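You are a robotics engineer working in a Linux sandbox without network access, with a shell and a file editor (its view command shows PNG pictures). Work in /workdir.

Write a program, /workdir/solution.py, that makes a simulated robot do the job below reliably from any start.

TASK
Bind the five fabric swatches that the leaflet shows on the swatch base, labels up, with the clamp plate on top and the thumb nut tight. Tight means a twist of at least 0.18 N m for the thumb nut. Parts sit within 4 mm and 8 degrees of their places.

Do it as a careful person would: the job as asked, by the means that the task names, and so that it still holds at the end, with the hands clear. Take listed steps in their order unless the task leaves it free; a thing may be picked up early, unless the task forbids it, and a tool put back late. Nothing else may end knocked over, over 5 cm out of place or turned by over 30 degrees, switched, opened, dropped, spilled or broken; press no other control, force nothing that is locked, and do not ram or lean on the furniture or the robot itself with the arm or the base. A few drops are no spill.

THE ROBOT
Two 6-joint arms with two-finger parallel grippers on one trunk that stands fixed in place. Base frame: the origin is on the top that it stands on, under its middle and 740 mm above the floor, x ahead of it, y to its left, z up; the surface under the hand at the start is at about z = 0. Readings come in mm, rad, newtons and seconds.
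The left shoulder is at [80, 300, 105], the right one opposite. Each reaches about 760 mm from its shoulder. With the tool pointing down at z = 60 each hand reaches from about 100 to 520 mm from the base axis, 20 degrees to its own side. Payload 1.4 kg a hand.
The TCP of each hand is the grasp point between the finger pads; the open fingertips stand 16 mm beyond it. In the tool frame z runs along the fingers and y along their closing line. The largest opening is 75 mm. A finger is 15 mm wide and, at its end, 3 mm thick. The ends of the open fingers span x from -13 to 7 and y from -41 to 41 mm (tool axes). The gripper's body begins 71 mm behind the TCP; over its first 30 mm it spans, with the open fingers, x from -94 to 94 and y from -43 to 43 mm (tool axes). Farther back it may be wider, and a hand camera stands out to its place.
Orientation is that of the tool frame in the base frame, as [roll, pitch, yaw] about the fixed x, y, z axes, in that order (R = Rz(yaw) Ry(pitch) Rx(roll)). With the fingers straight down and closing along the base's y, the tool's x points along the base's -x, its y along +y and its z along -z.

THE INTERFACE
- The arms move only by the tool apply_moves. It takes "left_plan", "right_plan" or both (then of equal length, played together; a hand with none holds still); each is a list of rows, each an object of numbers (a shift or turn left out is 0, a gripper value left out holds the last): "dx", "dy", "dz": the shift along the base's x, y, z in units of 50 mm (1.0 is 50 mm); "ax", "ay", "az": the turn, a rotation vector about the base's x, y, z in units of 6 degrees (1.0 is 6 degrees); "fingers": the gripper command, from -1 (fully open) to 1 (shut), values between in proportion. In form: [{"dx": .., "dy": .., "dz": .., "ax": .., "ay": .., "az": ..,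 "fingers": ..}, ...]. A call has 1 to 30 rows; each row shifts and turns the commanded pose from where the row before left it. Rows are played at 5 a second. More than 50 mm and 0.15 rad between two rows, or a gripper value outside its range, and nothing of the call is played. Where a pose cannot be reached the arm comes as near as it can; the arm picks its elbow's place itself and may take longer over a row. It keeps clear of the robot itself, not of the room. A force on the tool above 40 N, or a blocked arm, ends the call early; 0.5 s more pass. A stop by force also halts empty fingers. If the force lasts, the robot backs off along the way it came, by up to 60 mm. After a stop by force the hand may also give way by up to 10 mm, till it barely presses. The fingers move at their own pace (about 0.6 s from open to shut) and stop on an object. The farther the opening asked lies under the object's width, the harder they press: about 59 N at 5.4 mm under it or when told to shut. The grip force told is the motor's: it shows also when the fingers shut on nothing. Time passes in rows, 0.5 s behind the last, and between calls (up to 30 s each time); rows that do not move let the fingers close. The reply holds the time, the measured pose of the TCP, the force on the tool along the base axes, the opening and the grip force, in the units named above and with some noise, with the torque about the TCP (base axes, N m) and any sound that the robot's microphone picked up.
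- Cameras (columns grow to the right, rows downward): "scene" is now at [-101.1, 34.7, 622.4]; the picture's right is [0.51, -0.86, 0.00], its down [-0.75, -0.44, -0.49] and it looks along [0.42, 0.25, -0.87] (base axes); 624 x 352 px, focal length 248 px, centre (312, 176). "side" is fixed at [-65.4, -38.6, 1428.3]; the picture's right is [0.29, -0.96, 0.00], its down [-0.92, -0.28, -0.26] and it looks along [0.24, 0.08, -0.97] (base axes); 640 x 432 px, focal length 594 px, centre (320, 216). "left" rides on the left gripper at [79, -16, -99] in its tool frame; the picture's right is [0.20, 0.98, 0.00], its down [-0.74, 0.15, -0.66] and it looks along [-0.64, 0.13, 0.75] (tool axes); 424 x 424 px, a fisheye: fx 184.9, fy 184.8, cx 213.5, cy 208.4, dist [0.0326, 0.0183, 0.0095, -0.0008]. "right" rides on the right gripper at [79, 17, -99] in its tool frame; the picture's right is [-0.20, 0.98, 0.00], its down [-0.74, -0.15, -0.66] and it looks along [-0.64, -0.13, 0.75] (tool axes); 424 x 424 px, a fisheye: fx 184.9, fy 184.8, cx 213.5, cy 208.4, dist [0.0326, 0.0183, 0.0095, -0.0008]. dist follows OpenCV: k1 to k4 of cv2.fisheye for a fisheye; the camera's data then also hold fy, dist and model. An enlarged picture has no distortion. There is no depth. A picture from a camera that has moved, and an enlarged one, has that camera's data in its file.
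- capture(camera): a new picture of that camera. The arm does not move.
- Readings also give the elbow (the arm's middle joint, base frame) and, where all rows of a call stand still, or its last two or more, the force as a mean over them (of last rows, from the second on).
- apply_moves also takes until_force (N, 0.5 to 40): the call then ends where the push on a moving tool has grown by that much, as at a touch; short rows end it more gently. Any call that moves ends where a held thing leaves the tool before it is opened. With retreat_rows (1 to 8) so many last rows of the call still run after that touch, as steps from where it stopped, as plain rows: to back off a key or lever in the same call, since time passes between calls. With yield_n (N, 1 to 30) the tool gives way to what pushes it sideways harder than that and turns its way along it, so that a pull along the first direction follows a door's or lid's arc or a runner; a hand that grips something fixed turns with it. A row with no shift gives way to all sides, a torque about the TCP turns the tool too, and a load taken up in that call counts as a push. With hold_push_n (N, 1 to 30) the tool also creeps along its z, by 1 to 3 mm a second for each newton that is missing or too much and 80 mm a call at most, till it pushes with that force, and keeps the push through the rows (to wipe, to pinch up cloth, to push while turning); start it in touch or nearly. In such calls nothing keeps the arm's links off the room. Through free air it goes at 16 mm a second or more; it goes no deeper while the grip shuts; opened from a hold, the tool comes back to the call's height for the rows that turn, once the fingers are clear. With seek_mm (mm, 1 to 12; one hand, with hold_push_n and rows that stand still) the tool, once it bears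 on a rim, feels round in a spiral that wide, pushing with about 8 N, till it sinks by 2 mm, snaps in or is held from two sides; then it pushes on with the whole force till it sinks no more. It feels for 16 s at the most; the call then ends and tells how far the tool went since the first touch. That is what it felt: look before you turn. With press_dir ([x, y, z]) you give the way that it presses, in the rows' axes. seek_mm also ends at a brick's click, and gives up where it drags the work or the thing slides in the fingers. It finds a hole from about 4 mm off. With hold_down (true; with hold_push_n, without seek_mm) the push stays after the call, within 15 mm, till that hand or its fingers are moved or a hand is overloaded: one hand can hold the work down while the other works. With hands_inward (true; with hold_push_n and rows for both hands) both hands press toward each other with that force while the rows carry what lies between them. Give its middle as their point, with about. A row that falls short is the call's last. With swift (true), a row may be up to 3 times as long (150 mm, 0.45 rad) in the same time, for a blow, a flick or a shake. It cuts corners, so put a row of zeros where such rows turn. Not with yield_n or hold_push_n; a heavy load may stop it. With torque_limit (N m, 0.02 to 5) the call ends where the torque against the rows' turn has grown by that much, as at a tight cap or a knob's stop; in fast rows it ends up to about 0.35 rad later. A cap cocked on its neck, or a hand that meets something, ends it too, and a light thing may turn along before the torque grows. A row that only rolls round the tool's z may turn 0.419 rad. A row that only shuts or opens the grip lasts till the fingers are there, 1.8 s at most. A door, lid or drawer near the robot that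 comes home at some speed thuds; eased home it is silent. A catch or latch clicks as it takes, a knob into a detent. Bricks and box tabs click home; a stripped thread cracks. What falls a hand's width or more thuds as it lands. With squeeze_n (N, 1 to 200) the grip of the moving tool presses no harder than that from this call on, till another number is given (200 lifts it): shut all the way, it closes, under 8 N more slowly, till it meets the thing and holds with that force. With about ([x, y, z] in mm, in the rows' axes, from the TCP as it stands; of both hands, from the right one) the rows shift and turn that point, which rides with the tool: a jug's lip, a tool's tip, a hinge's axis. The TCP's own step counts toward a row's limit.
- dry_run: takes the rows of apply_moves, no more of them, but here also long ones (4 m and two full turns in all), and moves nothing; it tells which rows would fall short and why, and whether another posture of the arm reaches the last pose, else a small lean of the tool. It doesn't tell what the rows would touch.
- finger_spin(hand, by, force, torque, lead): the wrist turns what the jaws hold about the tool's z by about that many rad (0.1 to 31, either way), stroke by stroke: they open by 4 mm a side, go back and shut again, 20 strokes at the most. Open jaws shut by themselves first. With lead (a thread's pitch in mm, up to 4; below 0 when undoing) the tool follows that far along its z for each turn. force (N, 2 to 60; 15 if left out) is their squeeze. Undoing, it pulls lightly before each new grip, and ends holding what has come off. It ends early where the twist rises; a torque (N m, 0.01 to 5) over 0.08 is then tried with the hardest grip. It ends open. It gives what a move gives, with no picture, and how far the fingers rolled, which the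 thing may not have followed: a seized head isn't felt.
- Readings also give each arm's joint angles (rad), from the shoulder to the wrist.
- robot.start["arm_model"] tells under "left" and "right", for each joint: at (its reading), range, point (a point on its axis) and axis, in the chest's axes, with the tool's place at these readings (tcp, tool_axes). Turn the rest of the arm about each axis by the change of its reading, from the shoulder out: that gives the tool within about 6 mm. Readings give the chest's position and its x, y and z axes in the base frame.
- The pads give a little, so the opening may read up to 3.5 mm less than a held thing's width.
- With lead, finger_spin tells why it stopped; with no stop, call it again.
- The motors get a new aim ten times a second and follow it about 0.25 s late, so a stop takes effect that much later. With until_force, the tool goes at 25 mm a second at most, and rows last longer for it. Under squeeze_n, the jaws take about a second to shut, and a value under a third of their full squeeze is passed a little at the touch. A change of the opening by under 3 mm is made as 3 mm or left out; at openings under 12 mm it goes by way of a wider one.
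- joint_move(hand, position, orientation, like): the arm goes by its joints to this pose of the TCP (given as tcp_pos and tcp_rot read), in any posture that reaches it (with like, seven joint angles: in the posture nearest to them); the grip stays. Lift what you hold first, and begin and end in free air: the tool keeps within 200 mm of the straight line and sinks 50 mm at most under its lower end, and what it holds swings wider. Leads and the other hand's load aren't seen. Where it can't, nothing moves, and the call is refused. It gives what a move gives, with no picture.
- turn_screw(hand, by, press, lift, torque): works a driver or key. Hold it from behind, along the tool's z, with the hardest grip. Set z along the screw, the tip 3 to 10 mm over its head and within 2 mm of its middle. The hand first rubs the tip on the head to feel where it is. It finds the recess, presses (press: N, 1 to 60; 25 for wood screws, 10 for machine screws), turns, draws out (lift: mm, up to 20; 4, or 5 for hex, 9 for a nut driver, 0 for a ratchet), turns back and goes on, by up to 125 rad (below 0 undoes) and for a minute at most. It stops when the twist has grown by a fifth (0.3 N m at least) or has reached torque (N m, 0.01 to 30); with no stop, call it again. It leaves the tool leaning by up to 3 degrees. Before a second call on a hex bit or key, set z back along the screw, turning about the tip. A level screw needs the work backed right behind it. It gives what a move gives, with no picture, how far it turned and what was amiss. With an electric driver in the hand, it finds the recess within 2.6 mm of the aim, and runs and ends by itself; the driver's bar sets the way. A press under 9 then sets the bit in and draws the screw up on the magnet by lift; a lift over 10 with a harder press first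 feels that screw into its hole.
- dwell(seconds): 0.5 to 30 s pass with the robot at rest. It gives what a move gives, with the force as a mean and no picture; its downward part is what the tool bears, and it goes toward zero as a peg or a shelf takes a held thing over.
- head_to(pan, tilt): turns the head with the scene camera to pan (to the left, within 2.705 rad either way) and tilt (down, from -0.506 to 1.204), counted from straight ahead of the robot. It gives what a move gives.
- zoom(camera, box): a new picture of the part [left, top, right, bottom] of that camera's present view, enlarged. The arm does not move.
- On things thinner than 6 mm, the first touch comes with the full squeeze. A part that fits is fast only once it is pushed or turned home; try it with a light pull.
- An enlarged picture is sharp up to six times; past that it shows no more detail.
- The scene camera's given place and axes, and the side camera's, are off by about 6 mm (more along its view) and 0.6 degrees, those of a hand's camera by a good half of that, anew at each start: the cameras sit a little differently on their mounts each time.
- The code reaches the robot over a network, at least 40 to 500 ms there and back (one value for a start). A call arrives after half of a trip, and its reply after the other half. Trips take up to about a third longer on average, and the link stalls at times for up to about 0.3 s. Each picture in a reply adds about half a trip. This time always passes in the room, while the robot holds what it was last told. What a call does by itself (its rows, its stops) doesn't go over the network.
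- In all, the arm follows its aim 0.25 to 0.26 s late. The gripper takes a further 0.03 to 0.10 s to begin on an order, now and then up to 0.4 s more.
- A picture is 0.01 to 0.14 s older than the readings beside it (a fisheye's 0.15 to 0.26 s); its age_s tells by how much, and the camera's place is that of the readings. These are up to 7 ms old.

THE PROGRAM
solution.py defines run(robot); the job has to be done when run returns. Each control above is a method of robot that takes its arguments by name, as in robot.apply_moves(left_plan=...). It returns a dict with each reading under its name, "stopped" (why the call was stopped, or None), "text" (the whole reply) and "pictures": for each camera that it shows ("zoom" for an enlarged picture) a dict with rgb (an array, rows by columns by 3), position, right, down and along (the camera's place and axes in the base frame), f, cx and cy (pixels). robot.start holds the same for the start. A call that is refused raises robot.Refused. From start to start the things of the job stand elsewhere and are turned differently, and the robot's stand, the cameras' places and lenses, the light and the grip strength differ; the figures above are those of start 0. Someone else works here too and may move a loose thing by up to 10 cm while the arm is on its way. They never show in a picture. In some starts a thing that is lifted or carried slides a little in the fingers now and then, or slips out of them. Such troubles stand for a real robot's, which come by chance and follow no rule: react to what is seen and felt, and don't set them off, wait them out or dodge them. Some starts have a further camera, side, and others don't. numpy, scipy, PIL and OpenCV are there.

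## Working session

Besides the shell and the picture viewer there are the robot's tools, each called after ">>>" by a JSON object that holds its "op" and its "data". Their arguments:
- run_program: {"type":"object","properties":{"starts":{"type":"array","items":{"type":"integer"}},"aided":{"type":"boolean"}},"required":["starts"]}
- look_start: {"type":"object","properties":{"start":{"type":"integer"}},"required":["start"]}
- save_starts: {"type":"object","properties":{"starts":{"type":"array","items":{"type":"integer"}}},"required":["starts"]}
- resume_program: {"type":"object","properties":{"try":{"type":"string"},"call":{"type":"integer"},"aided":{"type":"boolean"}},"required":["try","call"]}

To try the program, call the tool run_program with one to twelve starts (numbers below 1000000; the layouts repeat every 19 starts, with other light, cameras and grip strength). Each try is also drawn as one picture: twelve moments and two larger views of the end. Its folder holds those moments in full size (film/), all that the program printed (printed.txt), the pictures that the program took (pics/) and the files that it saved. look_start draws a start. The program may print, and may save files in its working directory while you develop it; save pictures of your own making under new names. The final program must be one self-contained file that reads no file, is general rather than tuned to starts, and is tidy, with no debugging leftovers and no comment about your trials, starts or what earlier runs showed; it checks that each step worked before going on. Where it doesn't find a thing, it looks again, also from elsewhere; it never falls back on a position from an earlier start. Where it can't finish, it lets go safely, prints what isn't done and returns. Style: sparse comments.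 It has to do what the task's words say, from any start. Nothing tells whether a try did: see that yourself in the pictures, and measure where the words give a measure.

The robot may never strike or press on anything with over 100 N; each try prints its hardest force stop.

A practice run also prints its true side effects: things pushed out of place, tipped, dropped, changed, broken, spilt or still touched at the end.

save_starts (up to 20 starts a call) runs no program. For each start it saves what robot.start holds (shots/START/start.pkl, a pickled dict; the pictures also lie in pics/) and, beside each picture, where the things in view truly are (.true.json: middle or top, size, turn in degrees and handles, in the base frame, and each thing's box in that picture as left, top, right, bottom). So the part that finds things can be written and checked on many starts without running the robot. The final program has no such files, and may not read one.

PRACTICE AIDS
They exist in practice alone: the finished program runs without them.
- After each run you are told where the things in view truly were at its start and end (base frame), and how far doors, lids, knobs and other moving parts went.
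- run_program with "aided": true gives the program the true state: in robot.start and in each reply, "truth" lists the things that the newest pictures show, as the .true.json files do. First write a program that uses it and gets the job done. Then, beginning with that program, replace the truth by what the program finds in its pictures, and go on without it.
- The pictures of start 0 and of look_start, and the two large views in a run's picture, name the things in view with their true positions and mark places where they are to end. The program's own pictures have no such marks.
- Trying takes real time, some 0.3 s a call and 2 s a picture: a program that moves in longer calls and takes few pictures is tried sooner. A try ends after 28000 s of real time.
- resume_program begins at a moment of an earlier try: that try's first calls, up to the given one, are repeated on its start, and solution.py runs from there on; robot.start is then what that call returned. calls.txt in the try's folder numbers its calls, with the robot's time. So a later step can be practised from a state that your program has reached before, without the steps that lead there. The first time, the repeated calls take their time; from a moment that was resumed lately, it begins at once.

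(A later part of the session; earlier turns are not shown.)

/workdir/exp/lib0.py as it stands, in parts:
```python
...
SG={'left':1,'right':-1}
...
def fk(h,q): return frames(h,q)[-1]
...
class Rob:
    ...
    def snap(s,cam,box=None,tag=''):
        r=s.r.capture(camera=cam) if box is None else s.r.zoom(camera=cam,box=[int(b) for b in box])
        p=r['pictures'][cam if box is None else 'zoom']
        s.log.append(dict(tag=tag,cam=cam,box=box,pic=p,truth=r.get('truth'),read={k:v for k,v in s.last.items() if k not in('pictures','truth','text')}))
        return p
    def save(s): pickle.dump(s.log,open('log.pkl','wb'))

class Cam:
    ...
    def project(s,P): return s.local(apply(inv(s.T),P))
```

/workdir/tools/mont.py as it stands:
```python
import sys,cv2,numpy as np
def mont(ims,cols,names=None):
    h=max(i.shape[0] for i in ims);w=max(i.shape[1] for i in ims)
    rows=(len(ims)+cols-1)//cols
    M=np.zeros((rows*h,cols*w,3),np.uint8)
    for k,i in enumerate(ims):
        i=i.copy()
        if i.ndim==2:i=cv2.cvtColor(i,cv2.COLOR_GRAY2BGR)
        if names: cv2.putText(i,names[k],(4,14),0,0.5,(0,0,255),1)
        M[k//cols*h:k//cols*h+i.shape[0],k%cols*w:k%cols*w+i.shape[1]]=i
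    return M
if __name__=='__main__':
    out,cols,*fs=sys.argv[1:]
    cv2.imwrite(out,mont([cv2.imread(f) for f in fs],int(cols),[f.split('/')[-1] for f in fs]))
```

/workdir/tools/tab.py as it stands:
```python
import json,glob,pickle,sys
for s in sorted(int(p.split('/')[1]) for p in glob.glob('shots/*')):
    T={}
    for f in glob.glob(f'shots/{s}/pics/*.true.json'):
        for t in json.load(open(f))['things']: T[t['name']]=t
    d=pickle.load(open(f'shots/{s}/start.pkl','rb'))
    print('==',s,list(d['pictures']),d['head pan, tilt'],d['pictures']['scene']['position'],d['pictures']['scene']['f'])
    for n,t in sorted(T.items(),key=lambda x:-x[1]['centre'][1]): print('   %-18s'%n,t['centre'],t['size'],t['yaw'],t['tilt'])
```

View /workdir/tmp/a.png

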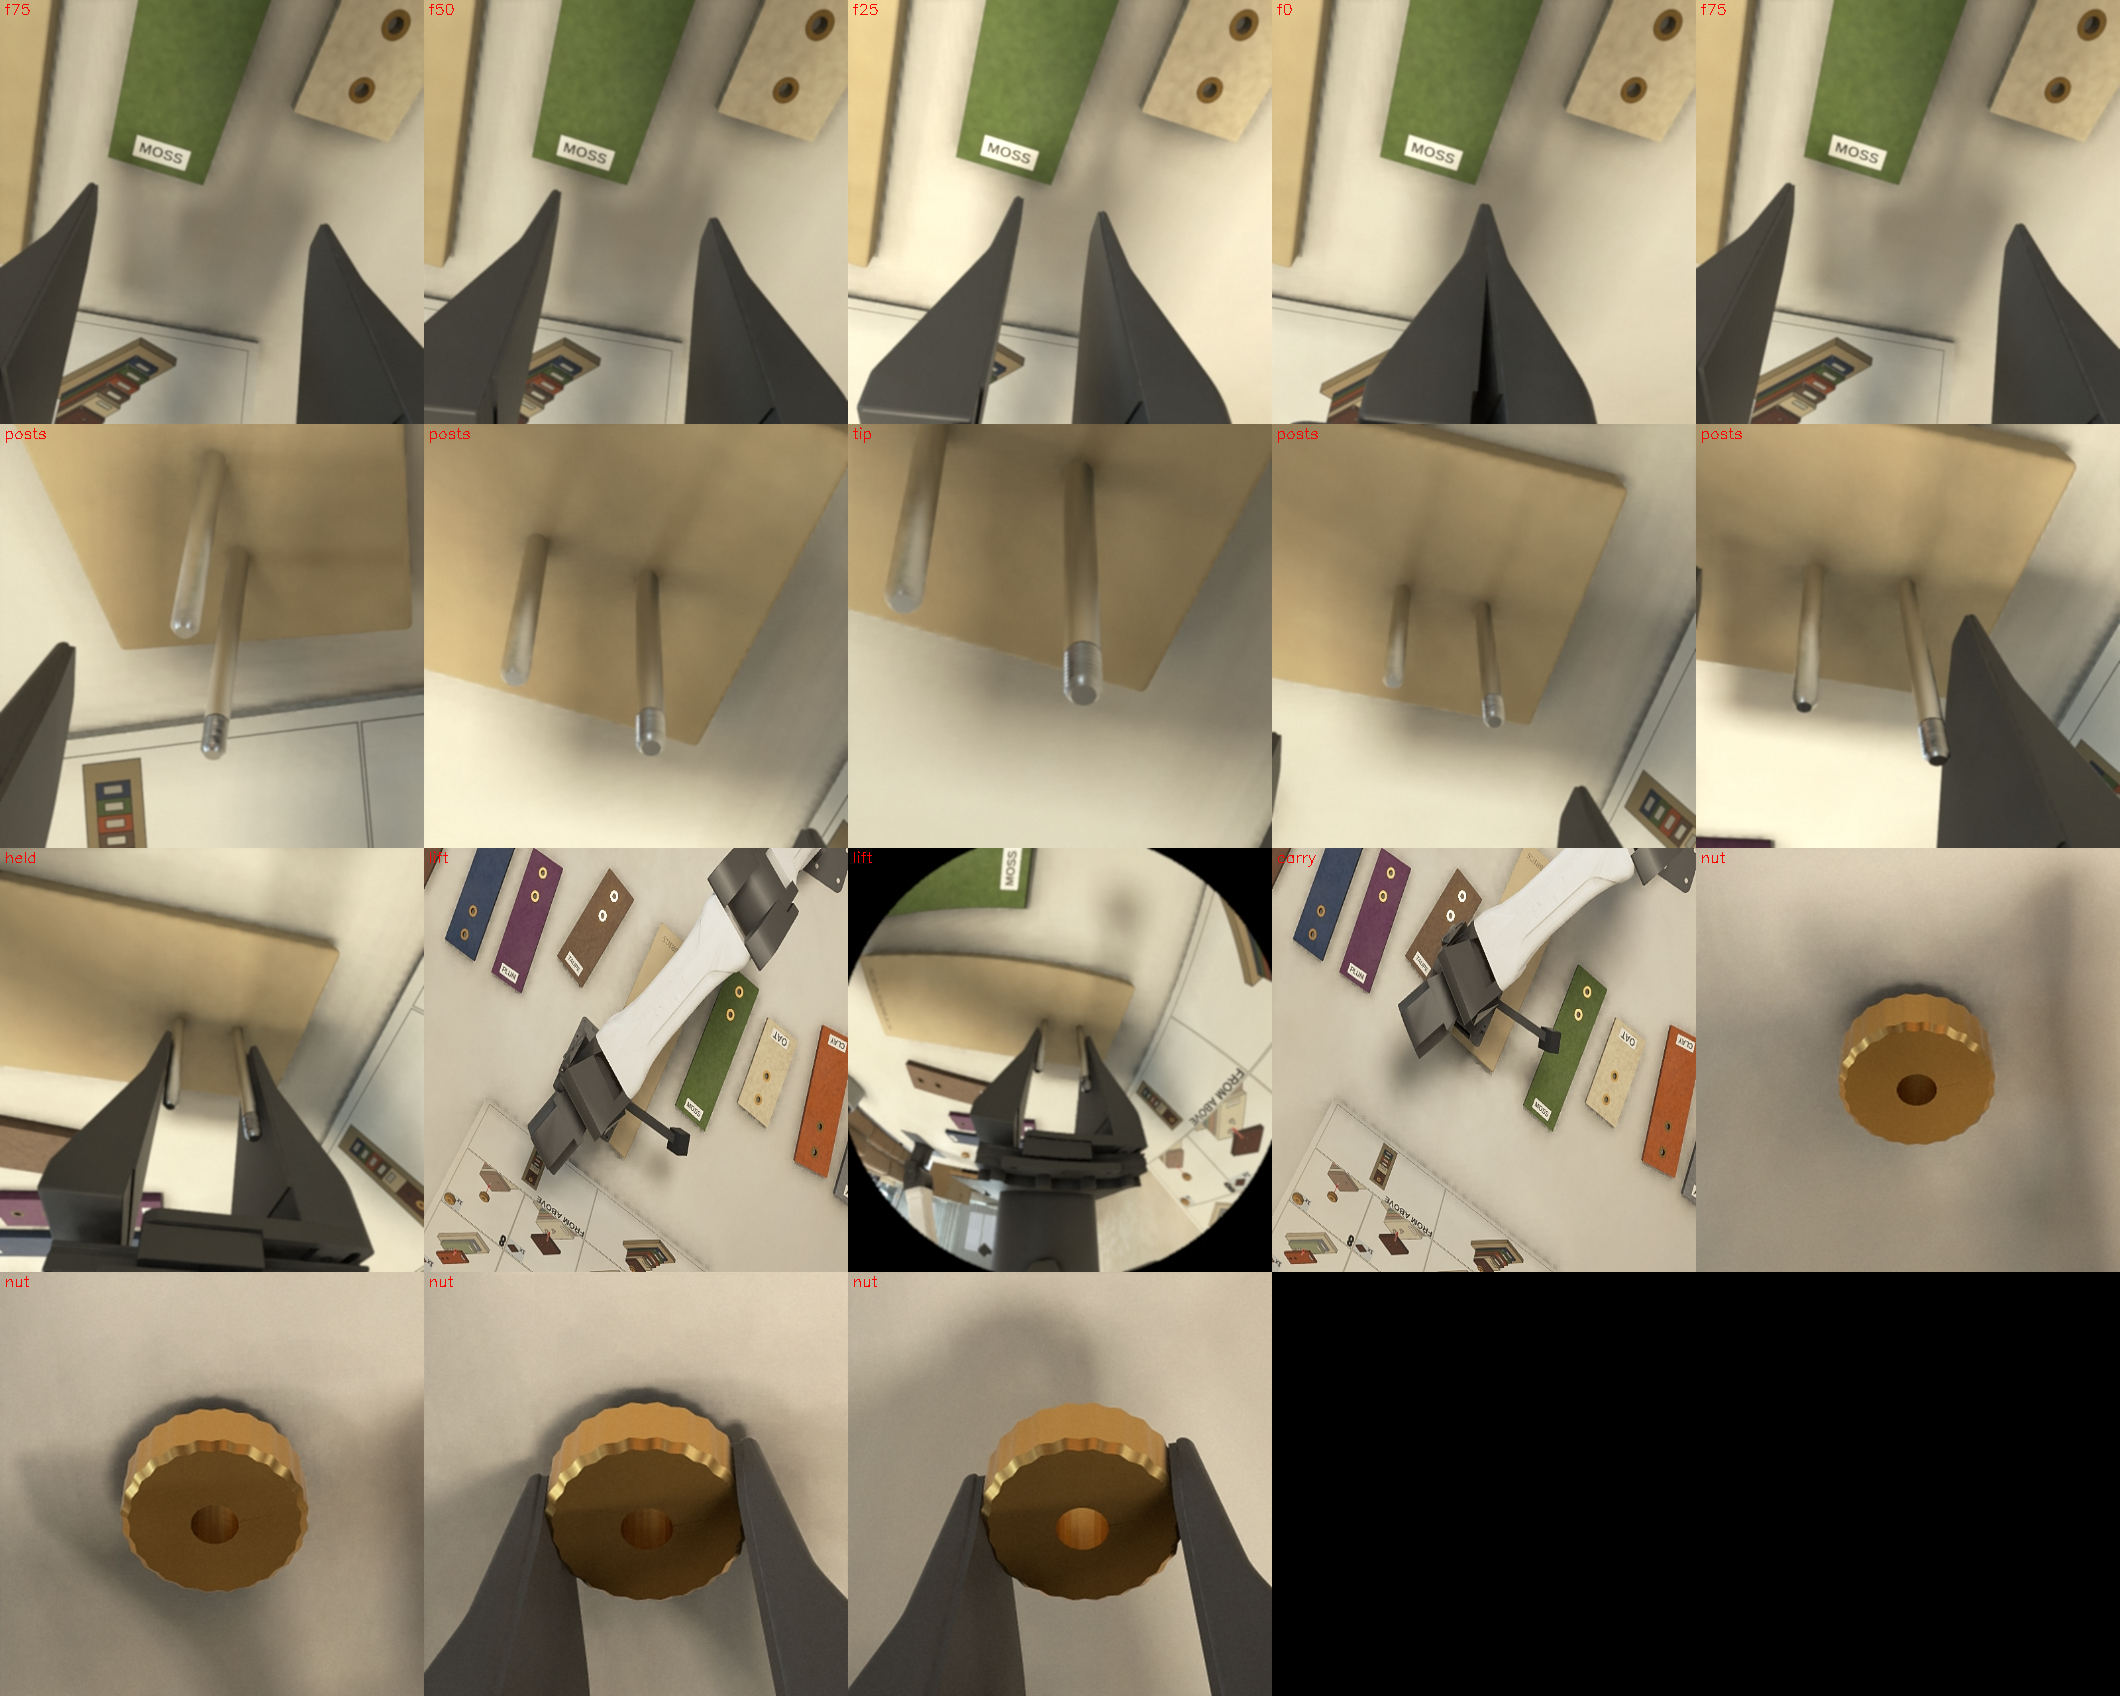

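```bash
cd /workdir/exp; cat > e3.py <<'E'
def both(R,qs):
    q0={h:R.q(h) for h in SG}
    for n in range(1,200):
        rows={h:R.rows([fk(h,q0[h]+(qs[h]-q0[h])*k/n) for k in range(n+1)]) for h in SG}
        if all(math.hypot(r['dx'],r['dy'],r['dz'])<.7 and math.hypot(r['ax'],r['ay'],r['az'])<1.3 for h in SG for r in rows[h]):break
    for h in SG: rows[h]+=[{}]*4
    for i in range(0,n+4,30):
        R.last=R.r.apply_moves(left_plan=rows['left'][i:i+30],right_plan=rows['right'][i:i+30])
        if R.last['stopped']: print('STOP',R.last['stopped'])
def run(robot):
    R=Rob(robot)
    R.last=robot.head_to(pan=0,tilt=0.95)
    def Q(az,q1,pitch,roll): return np.array([az,q1,1.68-q1+max(pitch,0),1.46+min(pitch,0),1.57,roll])
    for k,q in enumerate([Q(0,.15,-.05,0),Q(.75,.2,0,.6),Q(.3,.35,-.2,-.9),Q(-.5,0,0,-1.0),Q(-1.4,0,0,0)]):
        both(R,{h:q for h in SG})
        for h in SG:
            R.snap(h,tag=f'v{k}')
            if k<2: R.snap(h,[145,150,285,220] if h=='left' else [142,150,282,220],tag=f'tips{k}')
    c=Cam(R.snap('scene',tag='whole'))
    top,bot=c.project(np.array([[700.,0,0],[0,0,0]]))[:,1]
    for j in range(2):
        for i in range(3):
            R.snap('scene',[max(0,i*208-4),top+(bot-top)*j/2-3,min(624,i*208+212),min(352,top+(bot-top)*(j+1)/2+3)],tag='tile')
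    R.log[0]['start']={k:v for k,v in robot.start.items() if k!='pictures'};R.log[0]['cams']=list(robot.start['pictures'])
    R.save()
E
cat lib0.py e3.py > ../solution.py
```

```text
(no output)
```

>>> {"op": "run_program", "data": {"starts": [19,20,21,22,23,24,25,26,27,28], "aided": true}}

```text
start 19: the program ran to its end; ended at 18 s after 27 calls; force stops 0; side effects: none; picture: runs/007_start19/film.png
truly, at the start (base frame, mm): swatch base middle [400.0, 224.0, 44.0], turned -89.0 degrees; blue swatch middle [400.0, -116.0, 5.0], turned -95.0 degrees; green swatch middle [366.0, 333.0, 5.0], turned 92.0 degrees; orange swatch middle [348.0, 511.0, 5.0], turned -89.0 degrees; brown swatch middle [304.0, 94.0, 5.0], turned 64.0 degrees; cream swatch middle [372.0, 436.0, 5.0], turned 86.0 degrees; clamp plate middle [200.0, -188.0, 5.0], turned -13.0 degrees; thumb nut middle [90.0, 135.0, 7.0], turned 74.0 degrees; pink catalogue middle [404.0, -355.0, 9.0], turned -93.0 degrees; leaflet middle [650.0, 277.0, 133.0], turned -90.0 degrees; purple swatch middle [354.0, -20.0, 5.0], turned 90.0 degrees; grey swatch middle [354.0, 600.0, 5.0], turned 90.0 degrees
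truly, at the end (base frame, mm): swatch base middle [400.0, 224.0, 44.0], turned -89.0 degrees; blue swatch middle [400.0, -116.0, 5.0], turned -95.0 degrees; green swatch middle [366.0, 333.0, 5.0], turned 92.0 degrees; orange swatch middle [348.0, 511.0, 5.0], turned -89.0 degrees; brown swatch middle [304.0, 94.0, 5.0], turned 64.0 degrees; cream swatch middle [372.0, 436.0, 5.0], turned 86.0 degrees; clamp plate middle [200.0, -188.0, 5.0], turned -13.0 degrees; thumb nut middle [90.0, 135.0, 7.0], turned 74.0 degrees; grey swatch middle [354.0, 600.0, 5.0], turned 90.0 degrees; pink catalogue middle [404.0, -355.0, 9.0], turned -93.0 degrees; brown catalogue middle [414.0, 755.0, 9.0], turned -86.0 degrees

start 20: the program ran to its end; ended at 18 s after 27 calls; force stops 0; side effects: none; picture: runs/007_start20/film.png
truly, at the start (base frame, mm): swatch base middle [392.0, 166.0, 44.0], turned -98.0 degrees; blue swatch middle [330.0, -156.0, 5.0], turned -91.0 degrees; green swatch middle [345.0, 281.0, 5.0], turned 85.0 degrees; orange swatch middle [322.0, 467.0, 5.0], turned -84.0 degrees; brown swatch middle [311.0, 39.0, 5.0], turned 75.0 degrees; cream swatch middle [334.0, 368.0, 5.0], turned -94.0 degrees; clamp plate middle [363.0, -270.0, 5.0], turned 83.0 degrees; thumb nut middle [217.0, -285.0, 7.0], turned -3.0 degrees; pink catalogue middle [404.0, -405.0, 9.0], turned -93.0 degrees; purple swatch middle [354.0, -70.0, 5.0], turned 90.0 degrees; grey swatch middle [354.0, 550.0, 5.0], turned 90.0 degrees; leaflet middle [665.0, 166.0, 133.0], turned -91.0 degrees; brown catalogue middle [414.0, 705.0, 9.0], turned -86.0 degrees
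truly, at the end (base frame, mm): swatch base middle [392.0, 166.0, 44.0], turned -98.0 degrees; blue swatch middle [330.0, -156.0, 5.0], turned -91.0 degrees; green swatch middle [345.0, 281.0, 5.0], turned 85.0 degrees; orange swatch middle [322.0, 467.0, 5.0], turned -84.0 degrees; brown swatch middle [311.0, 39.0, 5.0], turned 75.0 degrees; cream swatch middle [334.0, 368.0, 5.0], turned -94.0 degrees; clamp plate middle [363.0, -270.0, 5.0], turned 83.0 degrees; thumb nut middle [217.0, -285.0, 7.0], turned -3.0 degrees; grey swatch middle [354.0, 550.0, 5.0], turned 90.0 degrees; pink catalogue middle [404.0, -405.0, 9.0], turned -93.0 degrees; brown catalogue middle [414.0, 705.0, 9.0], turned -86.0 degrees

start 21: the program ran to its end; ended at 21 s after 27 calls; force stops 0; side effects: none; picture: runs/007_start21/film.png
truly, at the start (base frame, mm): swatch base middle [360.0, 34.0, 44.0], turned -93.0 degrees; blue swatch middle [389.0, -299.0, 5.0], turned -93.0 degrees; green swatch middle [275.0, 149.0, 5.0], turned -91.0 degrees; orange swatch middle [405.0, 357.0, 5.0], turned -95.0 degrees; brown swatch middle [363.0, -74.0, 5.0], turned -83.0 degrees; cream swatch middle [279.0, 253.0, 5.0], turned -86.0 degrees; clamp plate middle [104.0, -116.0, 5.0], turned 144.0 degrees; thumb nut middle [166.0, -332.0, 7.0], turned -179.0 degrees; purple swatch middle [354.0, -170.0, 5.0], turned 90.0 degrees; grey swatch middle [354.0, 450.0, 5.0], turned 90.0 degrees; pink catalogue middle [404.0, -505.0, 9.0], turned -93.0 degrees; brown catalogue middle [414.0, 605.0, 9.0], turned -86.0 degrees; leaflet middle [634.0, -22.0, 133.0], turned -81.0 degrees
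truly, at the end (base frame, mm): swatch base middle [360.0, 34.0, 44.0], turned -93.0 degrees; blue swatch middle [389.0, -299.0, 5.0], turned -93.0 degrees; green swatch middle [275.0, 149.0, 5.0], turned -91.0 degrees; orange swatch middle [405.0, 357.0, 5.0], turned -95.0 degrees; brown swatch middle [363.0, -74.0, 5.0], turned -83.0 degrees; cream swatch middle [279.0, 253.0, 5.0], turned -86.0 degrees; clamp plate middle [104.0, -116.0, 5.0], turned 144.0 degrees; thumb nut middle [166.0, -332.0, 7.0], turned -179.0 degrees; grey swatch middle [354.0, 450.0, 5.0], turned 90.0 degrees; pink catalogue middle [404.0, -505.0, 9.0], turned -93.0 degrees; brown catalogue middle [414.0, 605.0, 9.0], turned -86.0 degrees

start 22: the program ran to its end; ended at 20 s after 27 calls; force stops 0; side effects: none; picture: runs/007_start22/film.png
truly, at the start (base frame, mm): swatch base middle [399.0, 81.0, 44.0], turned -84.0 degrees; blue swatch middle [343.0, -194.0, 5.0], turned -91.0 degrees; green swatch middle [239.0, 209.0, 5.0], turned -74.0 degrees; orange swatch middle [387.0, 424.0, 5.0], turned -92.0 degrees; brown swatch middle [459.0, 200.0, 5.0], turned -101.0 degrees; cream swatch middle [385.0, 326.0, 5.0], turned -84.0 degrees; clamp plate middle [207.0, -334.0, 5.0], turned -70.0 degrees; thumb nut middle [494.0, -174.0, 7.0], turned -40.0 degrees; pink catalogue middle [404.0, -455.0, 9.0], turned -93.0 degrees; purple swatch middle [354.0, -120.0, 5.0], turned 90.0 degrees; grey swatch middle [354.0, 500.0, 5.0], turned 90.0 degrees; leaflet middle [656.0, 140.0, 133.0], turned -92.0 degrees; brown catalogue middle [414.0, 655.0, 9.0], turned -86.0 degrees
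truly, at the end (base frame, mm): swatch base middle [399.0, 81.0, 44.0], turned -84.0 degrees; blue swatch middle [343.0, -194.0, 5.0], turned -91.0 degrees; green swatch middle [239.0, 209.0, 5.0], turned -74.0 degrees; orange swatch middle [387.0, 424.0, 5.0], turned -92.0 degrees; brown swatch middle [459.0, 200.0, 5.0], turned -101.0 degrees; cream swatch middle [385.0, 326.0, 5.0], turned -84.0 degrees; clamp plate middle [207.0, -334.0, 5.0], turned -70.0 degrees; thumb nut middle [494.0, -174.0, 7.0], turned -40.0 degrees; grey swatch middle [354.0, 500.0, 5.0], turned 90.0 degrees; pink catalogue middle [404.0, -455.0, 9.0], turned -93.0 degrees; brown catalogue middle [414.0, 655.0, 9.0], turned -86.0 degrees

start 23: the program ran to its end; ended at 28 s after 27 calls; force stops 0; side effects: none; picture: runs/007_start23/film.png
truly, at the start (base frame, mm): swatch base middle [265.0, 152.0, 44.0], turned -94.0 degrees; blue swatch middle [179.0, -141.0, 5.0], turned 14.0 degrees; green swatch middle [469.0, 316.0, 5.0], turned -170.0 degrees; orange swatch middle [372.0, 509.0, 5.0], turned -80.0 degrees; brown swatch middle [461.0, 126.0, 5.0], turned 168.0 degrees; cream swatch middle [306.0, 394.0, 5.0], turned -121.0 degrees; clamp plate middle [488.0, -99.0, 5.0], turned -15.0 degrees; thumb nut middle [218.0, 53.0, 7.0], turned 169.0 degrees; pink catalogue middle [404.0, -355.0, 9.0], turned -93.0 degrees; leaflet middle [650.0, 160.0, 133.0], turned -93.0 degrees; purple swatch middle [354.0, -20.0, 5.0], turned 90.0 degrees; grey swatch middle [354.0, 600.0, 5.0], turned 90.0 degrees
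truly, at the end (base frame, mm): swatch base middle [265.0, 152.0, 44.0], turned -94.0 degrees; blue swatch middle [179.0, -141.0, 5.0], turned 14.0 degrees; green swatch middle [469.0, 316.0, 5.0], turned -170.0 degrees; orange swatch middle [372.0, 509.0, 5.0], turned -80.0 degrees; brown swatch middle [461.0, 126.0, 5.0], turned 168.0 degrees; cream swatch middle [306.0, 394.0, 5.0], turned -121.0 degrees; clamp plate middle [488.0, -99.0, 5.0], turned -15.0 degrees; thumb nut middle [218.0, 53.0, 7.0], turned 169.0 degrees; grey swatch middle [354.0, 600.0, 5.0], turned 90.0 degrees; pink catalogue middle [404.0, -355.0, 9.0], turned -93.0 degrees; brown catalogue middle [414.0, 755.0, 9.0], turned -86.0 degrees

start 24: the program ran to its end; ended at 31 s after 27 calls; force stops 0; side effects: none; picture: runs/007_start24/film.png
truly, at the start (base frame, mm): swatch base middle [301.0, 189.0, 44.0], turned -89.0 degrees; blue swatch middle [420.0, -140.0, 5.0], turned -78.0 degrees; green swatch middle [364.0, 339.0, 5.0], turned 84.0 degrees; orange swatch middle [392.0, 505.0, 5.0], turned -80.0 degrees; brown swatch middle [103.0, 59.0, 5.0], turned 171.0 degrees; cream swatch middle [354.0, 420.0, 5.0], turned -90.0 degrees; clamp plate middle [241.0, -265.0, 5.0], turned 154.0 degrees; thumb nut middle [198.0, -178.0, 7.0], turned -86.0 degrees; pink catalogue middle [404.0, -355.0, 9.0], turned -93.0 degrees; leaflet middle [620.0, 222.0, 133.0], turned -99.0 degrees; purple swatch middle [354.0, -20.0, 5.0], turned 90.0 degrees; grey swatch middle [354.0, 600.0, 5.0], turned 90.0 degrees
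truly, at the end (base frame, mm): swatch base middle [301.0, 189.0, 44.0], turned -89.0 degrees; blue swatch middle [420.0, -140.0, 5.0], turned -78.0 degrees; green swatch middle [364.0, 339.0, 5.0], turned 84.0 degrees; orange swatch middle [392.0, 505.0, 5.0], turned -80.0 degrees; brown swatch middle [103.0, 59.0, 5.0], turned 171.0 degrees; cream swatch middle [354.0, 420.0, 5.0], turned -90.0 degrees; clamp plate middle [241.0, -265.0, 5.0], turned 154.0 degrees; thumb nut middle [198.0, -178.0, 7.0], turned -86.0 degrees; grey swatch middle [354.0, 600.0, 5.0], turned 90.0 degrees; pink catalogue middle [404.0, -355.0, 9.0], turned -93.0 degrees; brown catalogue middle [414.0, 755.0, 9.0], turned -86.0 degrees

start 25: the program ran to its end; ended at 34 s after 27 calls; force stops 0; side effects: none; picture: runs/007_start25/film.png
truly, at the start (base frame, mm): swatch base middle [319.0, 173.0, 44.0], turned -87.0 degrees; blue swatch middle [481.0, -251.0, 5.0], turned -92.0 degrees; green swatch middle [385.0, 286.0, 5.0], turned -98.0 degrees; orange swatch middle [245.0, 473.0, 5.0], turned -91.0 degrees; brown swatch middle [255.0, 15.0, 5.0], turned 95.0 degrees; cream swatch middle [425.0, 396.0, 5.0], turned -97.0 degrees; clamp plate middle [447.0, -43.0, 5.0], turned -54.0 degrees; thumb nut middle [420.0, -125.0, 7.0], turned 9.0 degrees; pink catalogue middle [354.0, -405.0, 9.0], turned -93.0 degrees; leaflet middle [613.0, 146.0, 133.0], turned -89.0 degrees; purple swatch middle [304.0, -70.0, 5.0], turned 90.0 degrees; grey swatch middle [304.0, 550.0, 5.0], turned 90.0 degrees; brown catalogue middle [364.0, 705.0, 9.0], turned -86.0 degrees
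truly, at the end (base frame, mm): swatch base middle [319.0, 173.0, 44.0], turned -87.0 degrees; blue swatch middle [481.0, -251.0, 5.0], turned -92.0 degrees; green swatch middle [385.0, 286.0, 5.0], turned -98.0 degrees; orange swatch middle [245.0, 473.0, 5.0], turned -91.0 degrees; brown swatch middle [255.0, 15.0, 5.0], turned 95.0 degrees; cream swatch middle [425.0, 396.0, 5.0], turned -97.0 degrees; clamp plate middle [447.0, -43.0, 5.0], turned -54.0 degrees; thumb nut middle [420.0, -125.0, 7.0], turned 9.0 degrees; grey swatch middle [304.0, 550.0, 5.0], turned 90.0 degrees; pink catalogue middle [354.0, -405.0, 9.0], turned -93.0 degrees; brown catalogue middle [364.0, 705.0, 9.0], turned -86.0 degrees

start 26: the program ran to its end; ended at 30 s after 27 calls; force stops 0; side effects: none; picture: runs/007_start26/film.png
truly, at the start (base frame, mm): swatch base middle [368.0, 3.0, 44.0], turned -91.0 degrees; blue swatch middle [481.0, -178.0, 5.0], turned 179.0 degrees; green swatch middle [174.0, 176.0, 5.0], turned -158.0 degrees; orange swatch middle [354.0, 321.0, 5.0], turned -91.0 degrees; brown swatch middle [304.0, -120.0, 5.0], turned -99.0 degrees; cream swatch middle [425.0, 178.0, 5.0], turned -87.0 degrees; clamp plate middle [525.0, -383.0, 5.0], turned 57.0 degrees; thumb nut middle [361.0, -282.0, 7.0], turned -98.0 degrees; purple swatch middle [354.0, -220.0, 5.0], turned 90.0 degrees; grey swatch middle [354.0, 400.0, 5.0], turned 90.0 degrees; brown catalogue middle [414.0, 555.0, 9.0], turned -86.0 degrees; pink catalogue middle [404.0, -555.0, 9.0], turned -93.0 degrees; leaflet middle [649.0, 62.0, 133.0], turned -91.0 degrees
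truly, at the end (base frame, mm): swatch base middle [368.0, 3.0, 44.0], turned -91.0 degrees; blue swatch middle [481.0, -178.0, 5.0], turned 179.0 degrees; green swatch middle [174.0, 176.0, 5.0], turned -158.0 degrees; orange swatch middle [354.0, 321.0, 5.0], turned -91.0 degrees; brown swatch middle [304.0, -120.0, 5.0], turned -99.0 degrees; cream swatch middle [425.0, 178.0, 5.0], turned -87.0 degrees; clamp plate middle [525.0, -383.0, 5.0], turned 57.0 degrees; thumb nut middle [361.0, -282.0, 7.0], turned -98.0 degrees; grey swatch middle [354.0, 400.0, 5.0], turned 90.0 degrees; brown catalogue middle [414.0, 555.0, 9.0], turned -86.0 degrees; pink catalogue middle [404.0, -555.0, 9.0], turned -93.0 degrees; purple swatch middle [354.0, -220.0, 5.0], turned 90.0 degrees

start 27: the program ran to its end; ended at 19 s after 27 calls; force stops 0; side effects: none; picture: runs/007_start27/film.png
truly, at the start (base frame, mm): swatch base middle [359.0, 145.0, 44.0], turned -80.0 degrees; blue swatch middle [332.0, -166.0, 5.0], turned -94.0 degrees; green swatch middle [292.0, 272.0, 5.0], turned 94.0 degrees; orange swatch middle [255.0, 356.0, 5.0], turned -91.0 degrees; brown swatch middle [315.0, 6.0, 5.0], turned -91.0 degrees; cream swatch middle [413.0, 371.0, 5.0], turned 84.0 degrees; clamp plate middle [278.0, -265.0, 5.0], turned 138.0 degrees; thumb nut middle [108.0, -155.0, 7.0], turned -58.0 degrees; pink catalogue middle [354.0, -405.0, 9.0], turned -93.0 degrees; leaflet middle [616.0, 153.0, 133.0], turned -88.0 degrees; purple swatch middle [304.0, -70.0, 5.0], turned 90.0 degrees; grey swatch middle [304.0, 550.0, 5.0], turned 90.0 degrees; brown catalogue middle [364.0, 705.0, 9.0], turned -86.0 degrees
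truly, at the end (base frame, mm): swatch base middle [359.0, 145.0, 44.0], turned -80.0 degrees; blue swatch middle [332.0, -166.0, 5.0], turned -94.0 degrees; green swatch middle [292.0, 272.0, 5.0], turned 94.0 degrees; orange swatch middle [255.0, 356.0, 5.0], turned -91.0 degrees; brown swatch middle [315.0, 6.0, 5.0], turned -91.0 degrees; cream swatch middle [413.0, 371.0, 5.0], turned 84.0 degrees; clamp plate middle [278.0, -265.0, 5.0], turned 138.0 degrees; thumb nut middle [108.0, -155.0, 7.0], turned -58.0 degrees; grey swatch middle [304.0, 550.0, 5.0], turned 90.0 degrees; pink catalogue middle [354.0, -405.0, 9.0], turned -93.0 degrees; brown catalogue middle [364.0, 705.0, 9.0], turned -86.0 degrees

start 28: the program ran to its end; ended at 19 s after 27 calls; force stops 0; side effects: none; picture: runs/007_start28/film.png
truly, at the start (base frame, mm): swatch base middle [343.0, -131.0, 44.0], turned -90.0 degrees; blue swatch middle [350.0, -417.0, 5.0], turned -91.0 degrees; green swatch middle [178.0, 39.0, 5.0], turned 9.0 degrees; orange swatch middle [343.0, 217.0, 5.0], turned -87.0 degrees; brown swatch middle [421.0, -240.0, 5.0], turned -90.0 degrees; cream swatch middle [374.0, 70.0, 5.0], turned -15.0 degrees; clamp plate middle [612.0, -404.0, 5.0], turned 50.0 degrees; thumb nut middle [121.0, -372.0, 7.0], turned -153.0 degrees; grey swatch middle [354.0, 300.0, 5.0], turned 90.0 degrees; purple swatch middle [354.0, -320.0, 5.0], turned 90.0 degrees; brown catalogue middle [414.0, 455.0, 9.0], turned -86.0 degrees; leaflet middle [632.0, -27.0, 133.0], turned -97.0 degrees; pink catalogue middle [404.0, -655.0, 9.0], turned -93.0 degrees
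truly, at the end (base frame, mm): swatch base middle [343.0, -131.0, 44.0], turned -90.0 degrees; blue swatch middle [350.0, -417.0, 5.0], turned -91.0 degrees; green swatch middle [178.0, 39.0, 5.0], turned 9.0 degrees; orange swatch middle [343.0, 217.0, 5.0], turned -87.0 degrees; brown swatch middle [421.0, -240.0, 5.0], turned -90.0 degrees; cream swatch middle [374.0, 70.0, 5.0], turned -15.0 degrees; clamp plate middle [612.0, -404.0, 5.0], turned 50.0 degrees; thumb nut middle [121.0, -372.0, 7.0], turned -153.0 degrees; brown catalogue middle [414.0, 455.0, 9.0], turned -86.0 degrees; grey swatch middle [354.0, 300.0, 5.0], turned 90.0 degrees; pink catalogue middle [404.0, -655.0, 9.0], turned -93.0 degrees; purple swatch middle [354.0, -320.0, 5.0], turned 90.0 degrees
```

```bash
cd /workdir
python3 - <<'E'
import pickle,sys,cv2,glob
sys.path.insert(0,'/workdir/tools');from mont import mont
for s in range(19,29):
    L=pickle.load(open(f'runs/007_start{s}/log.pkl','rb'));print(s,L[0]['cams'],open(f'runs/007_start{s}/printed.txt').read()[:100])
a=[l for l in L if l['cam']!='scene'];b=[l for l in L if l['cam']=='scene']
cv2.imwrite('/workdir/tmp/a.png',mont([l['pic']['rgb'][:,:,::-1] for l in a],5,[l['tag'] for l in a]))
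cv2.imwrite('/workdir/tmp/b.png',mont([l['pic']['rgb'][:,:,::-1] for l in b[1:]+b[:1]],3))
E
```

```text
19 ['scene', 'right', 'left', 'side'] 
20 ['scene', 'right', 'left', 'side'] 
21 ['scene', 'right', 'left', 'side'] 
22 ['scene', 'right', 'left', 'side'] 
23 ['scene', 'right', 'left', 'side'] 
24 ['scene', 'right', 'left', 'side'] 
25 ['scene', 'right', 'left', 'side'] 
26 ['scene', 'right', 'left', 'side'] 
27 ['scene', 'right', 'left', 'side'] 
28 ['scene', 'right', 'left', 'side'] 
```

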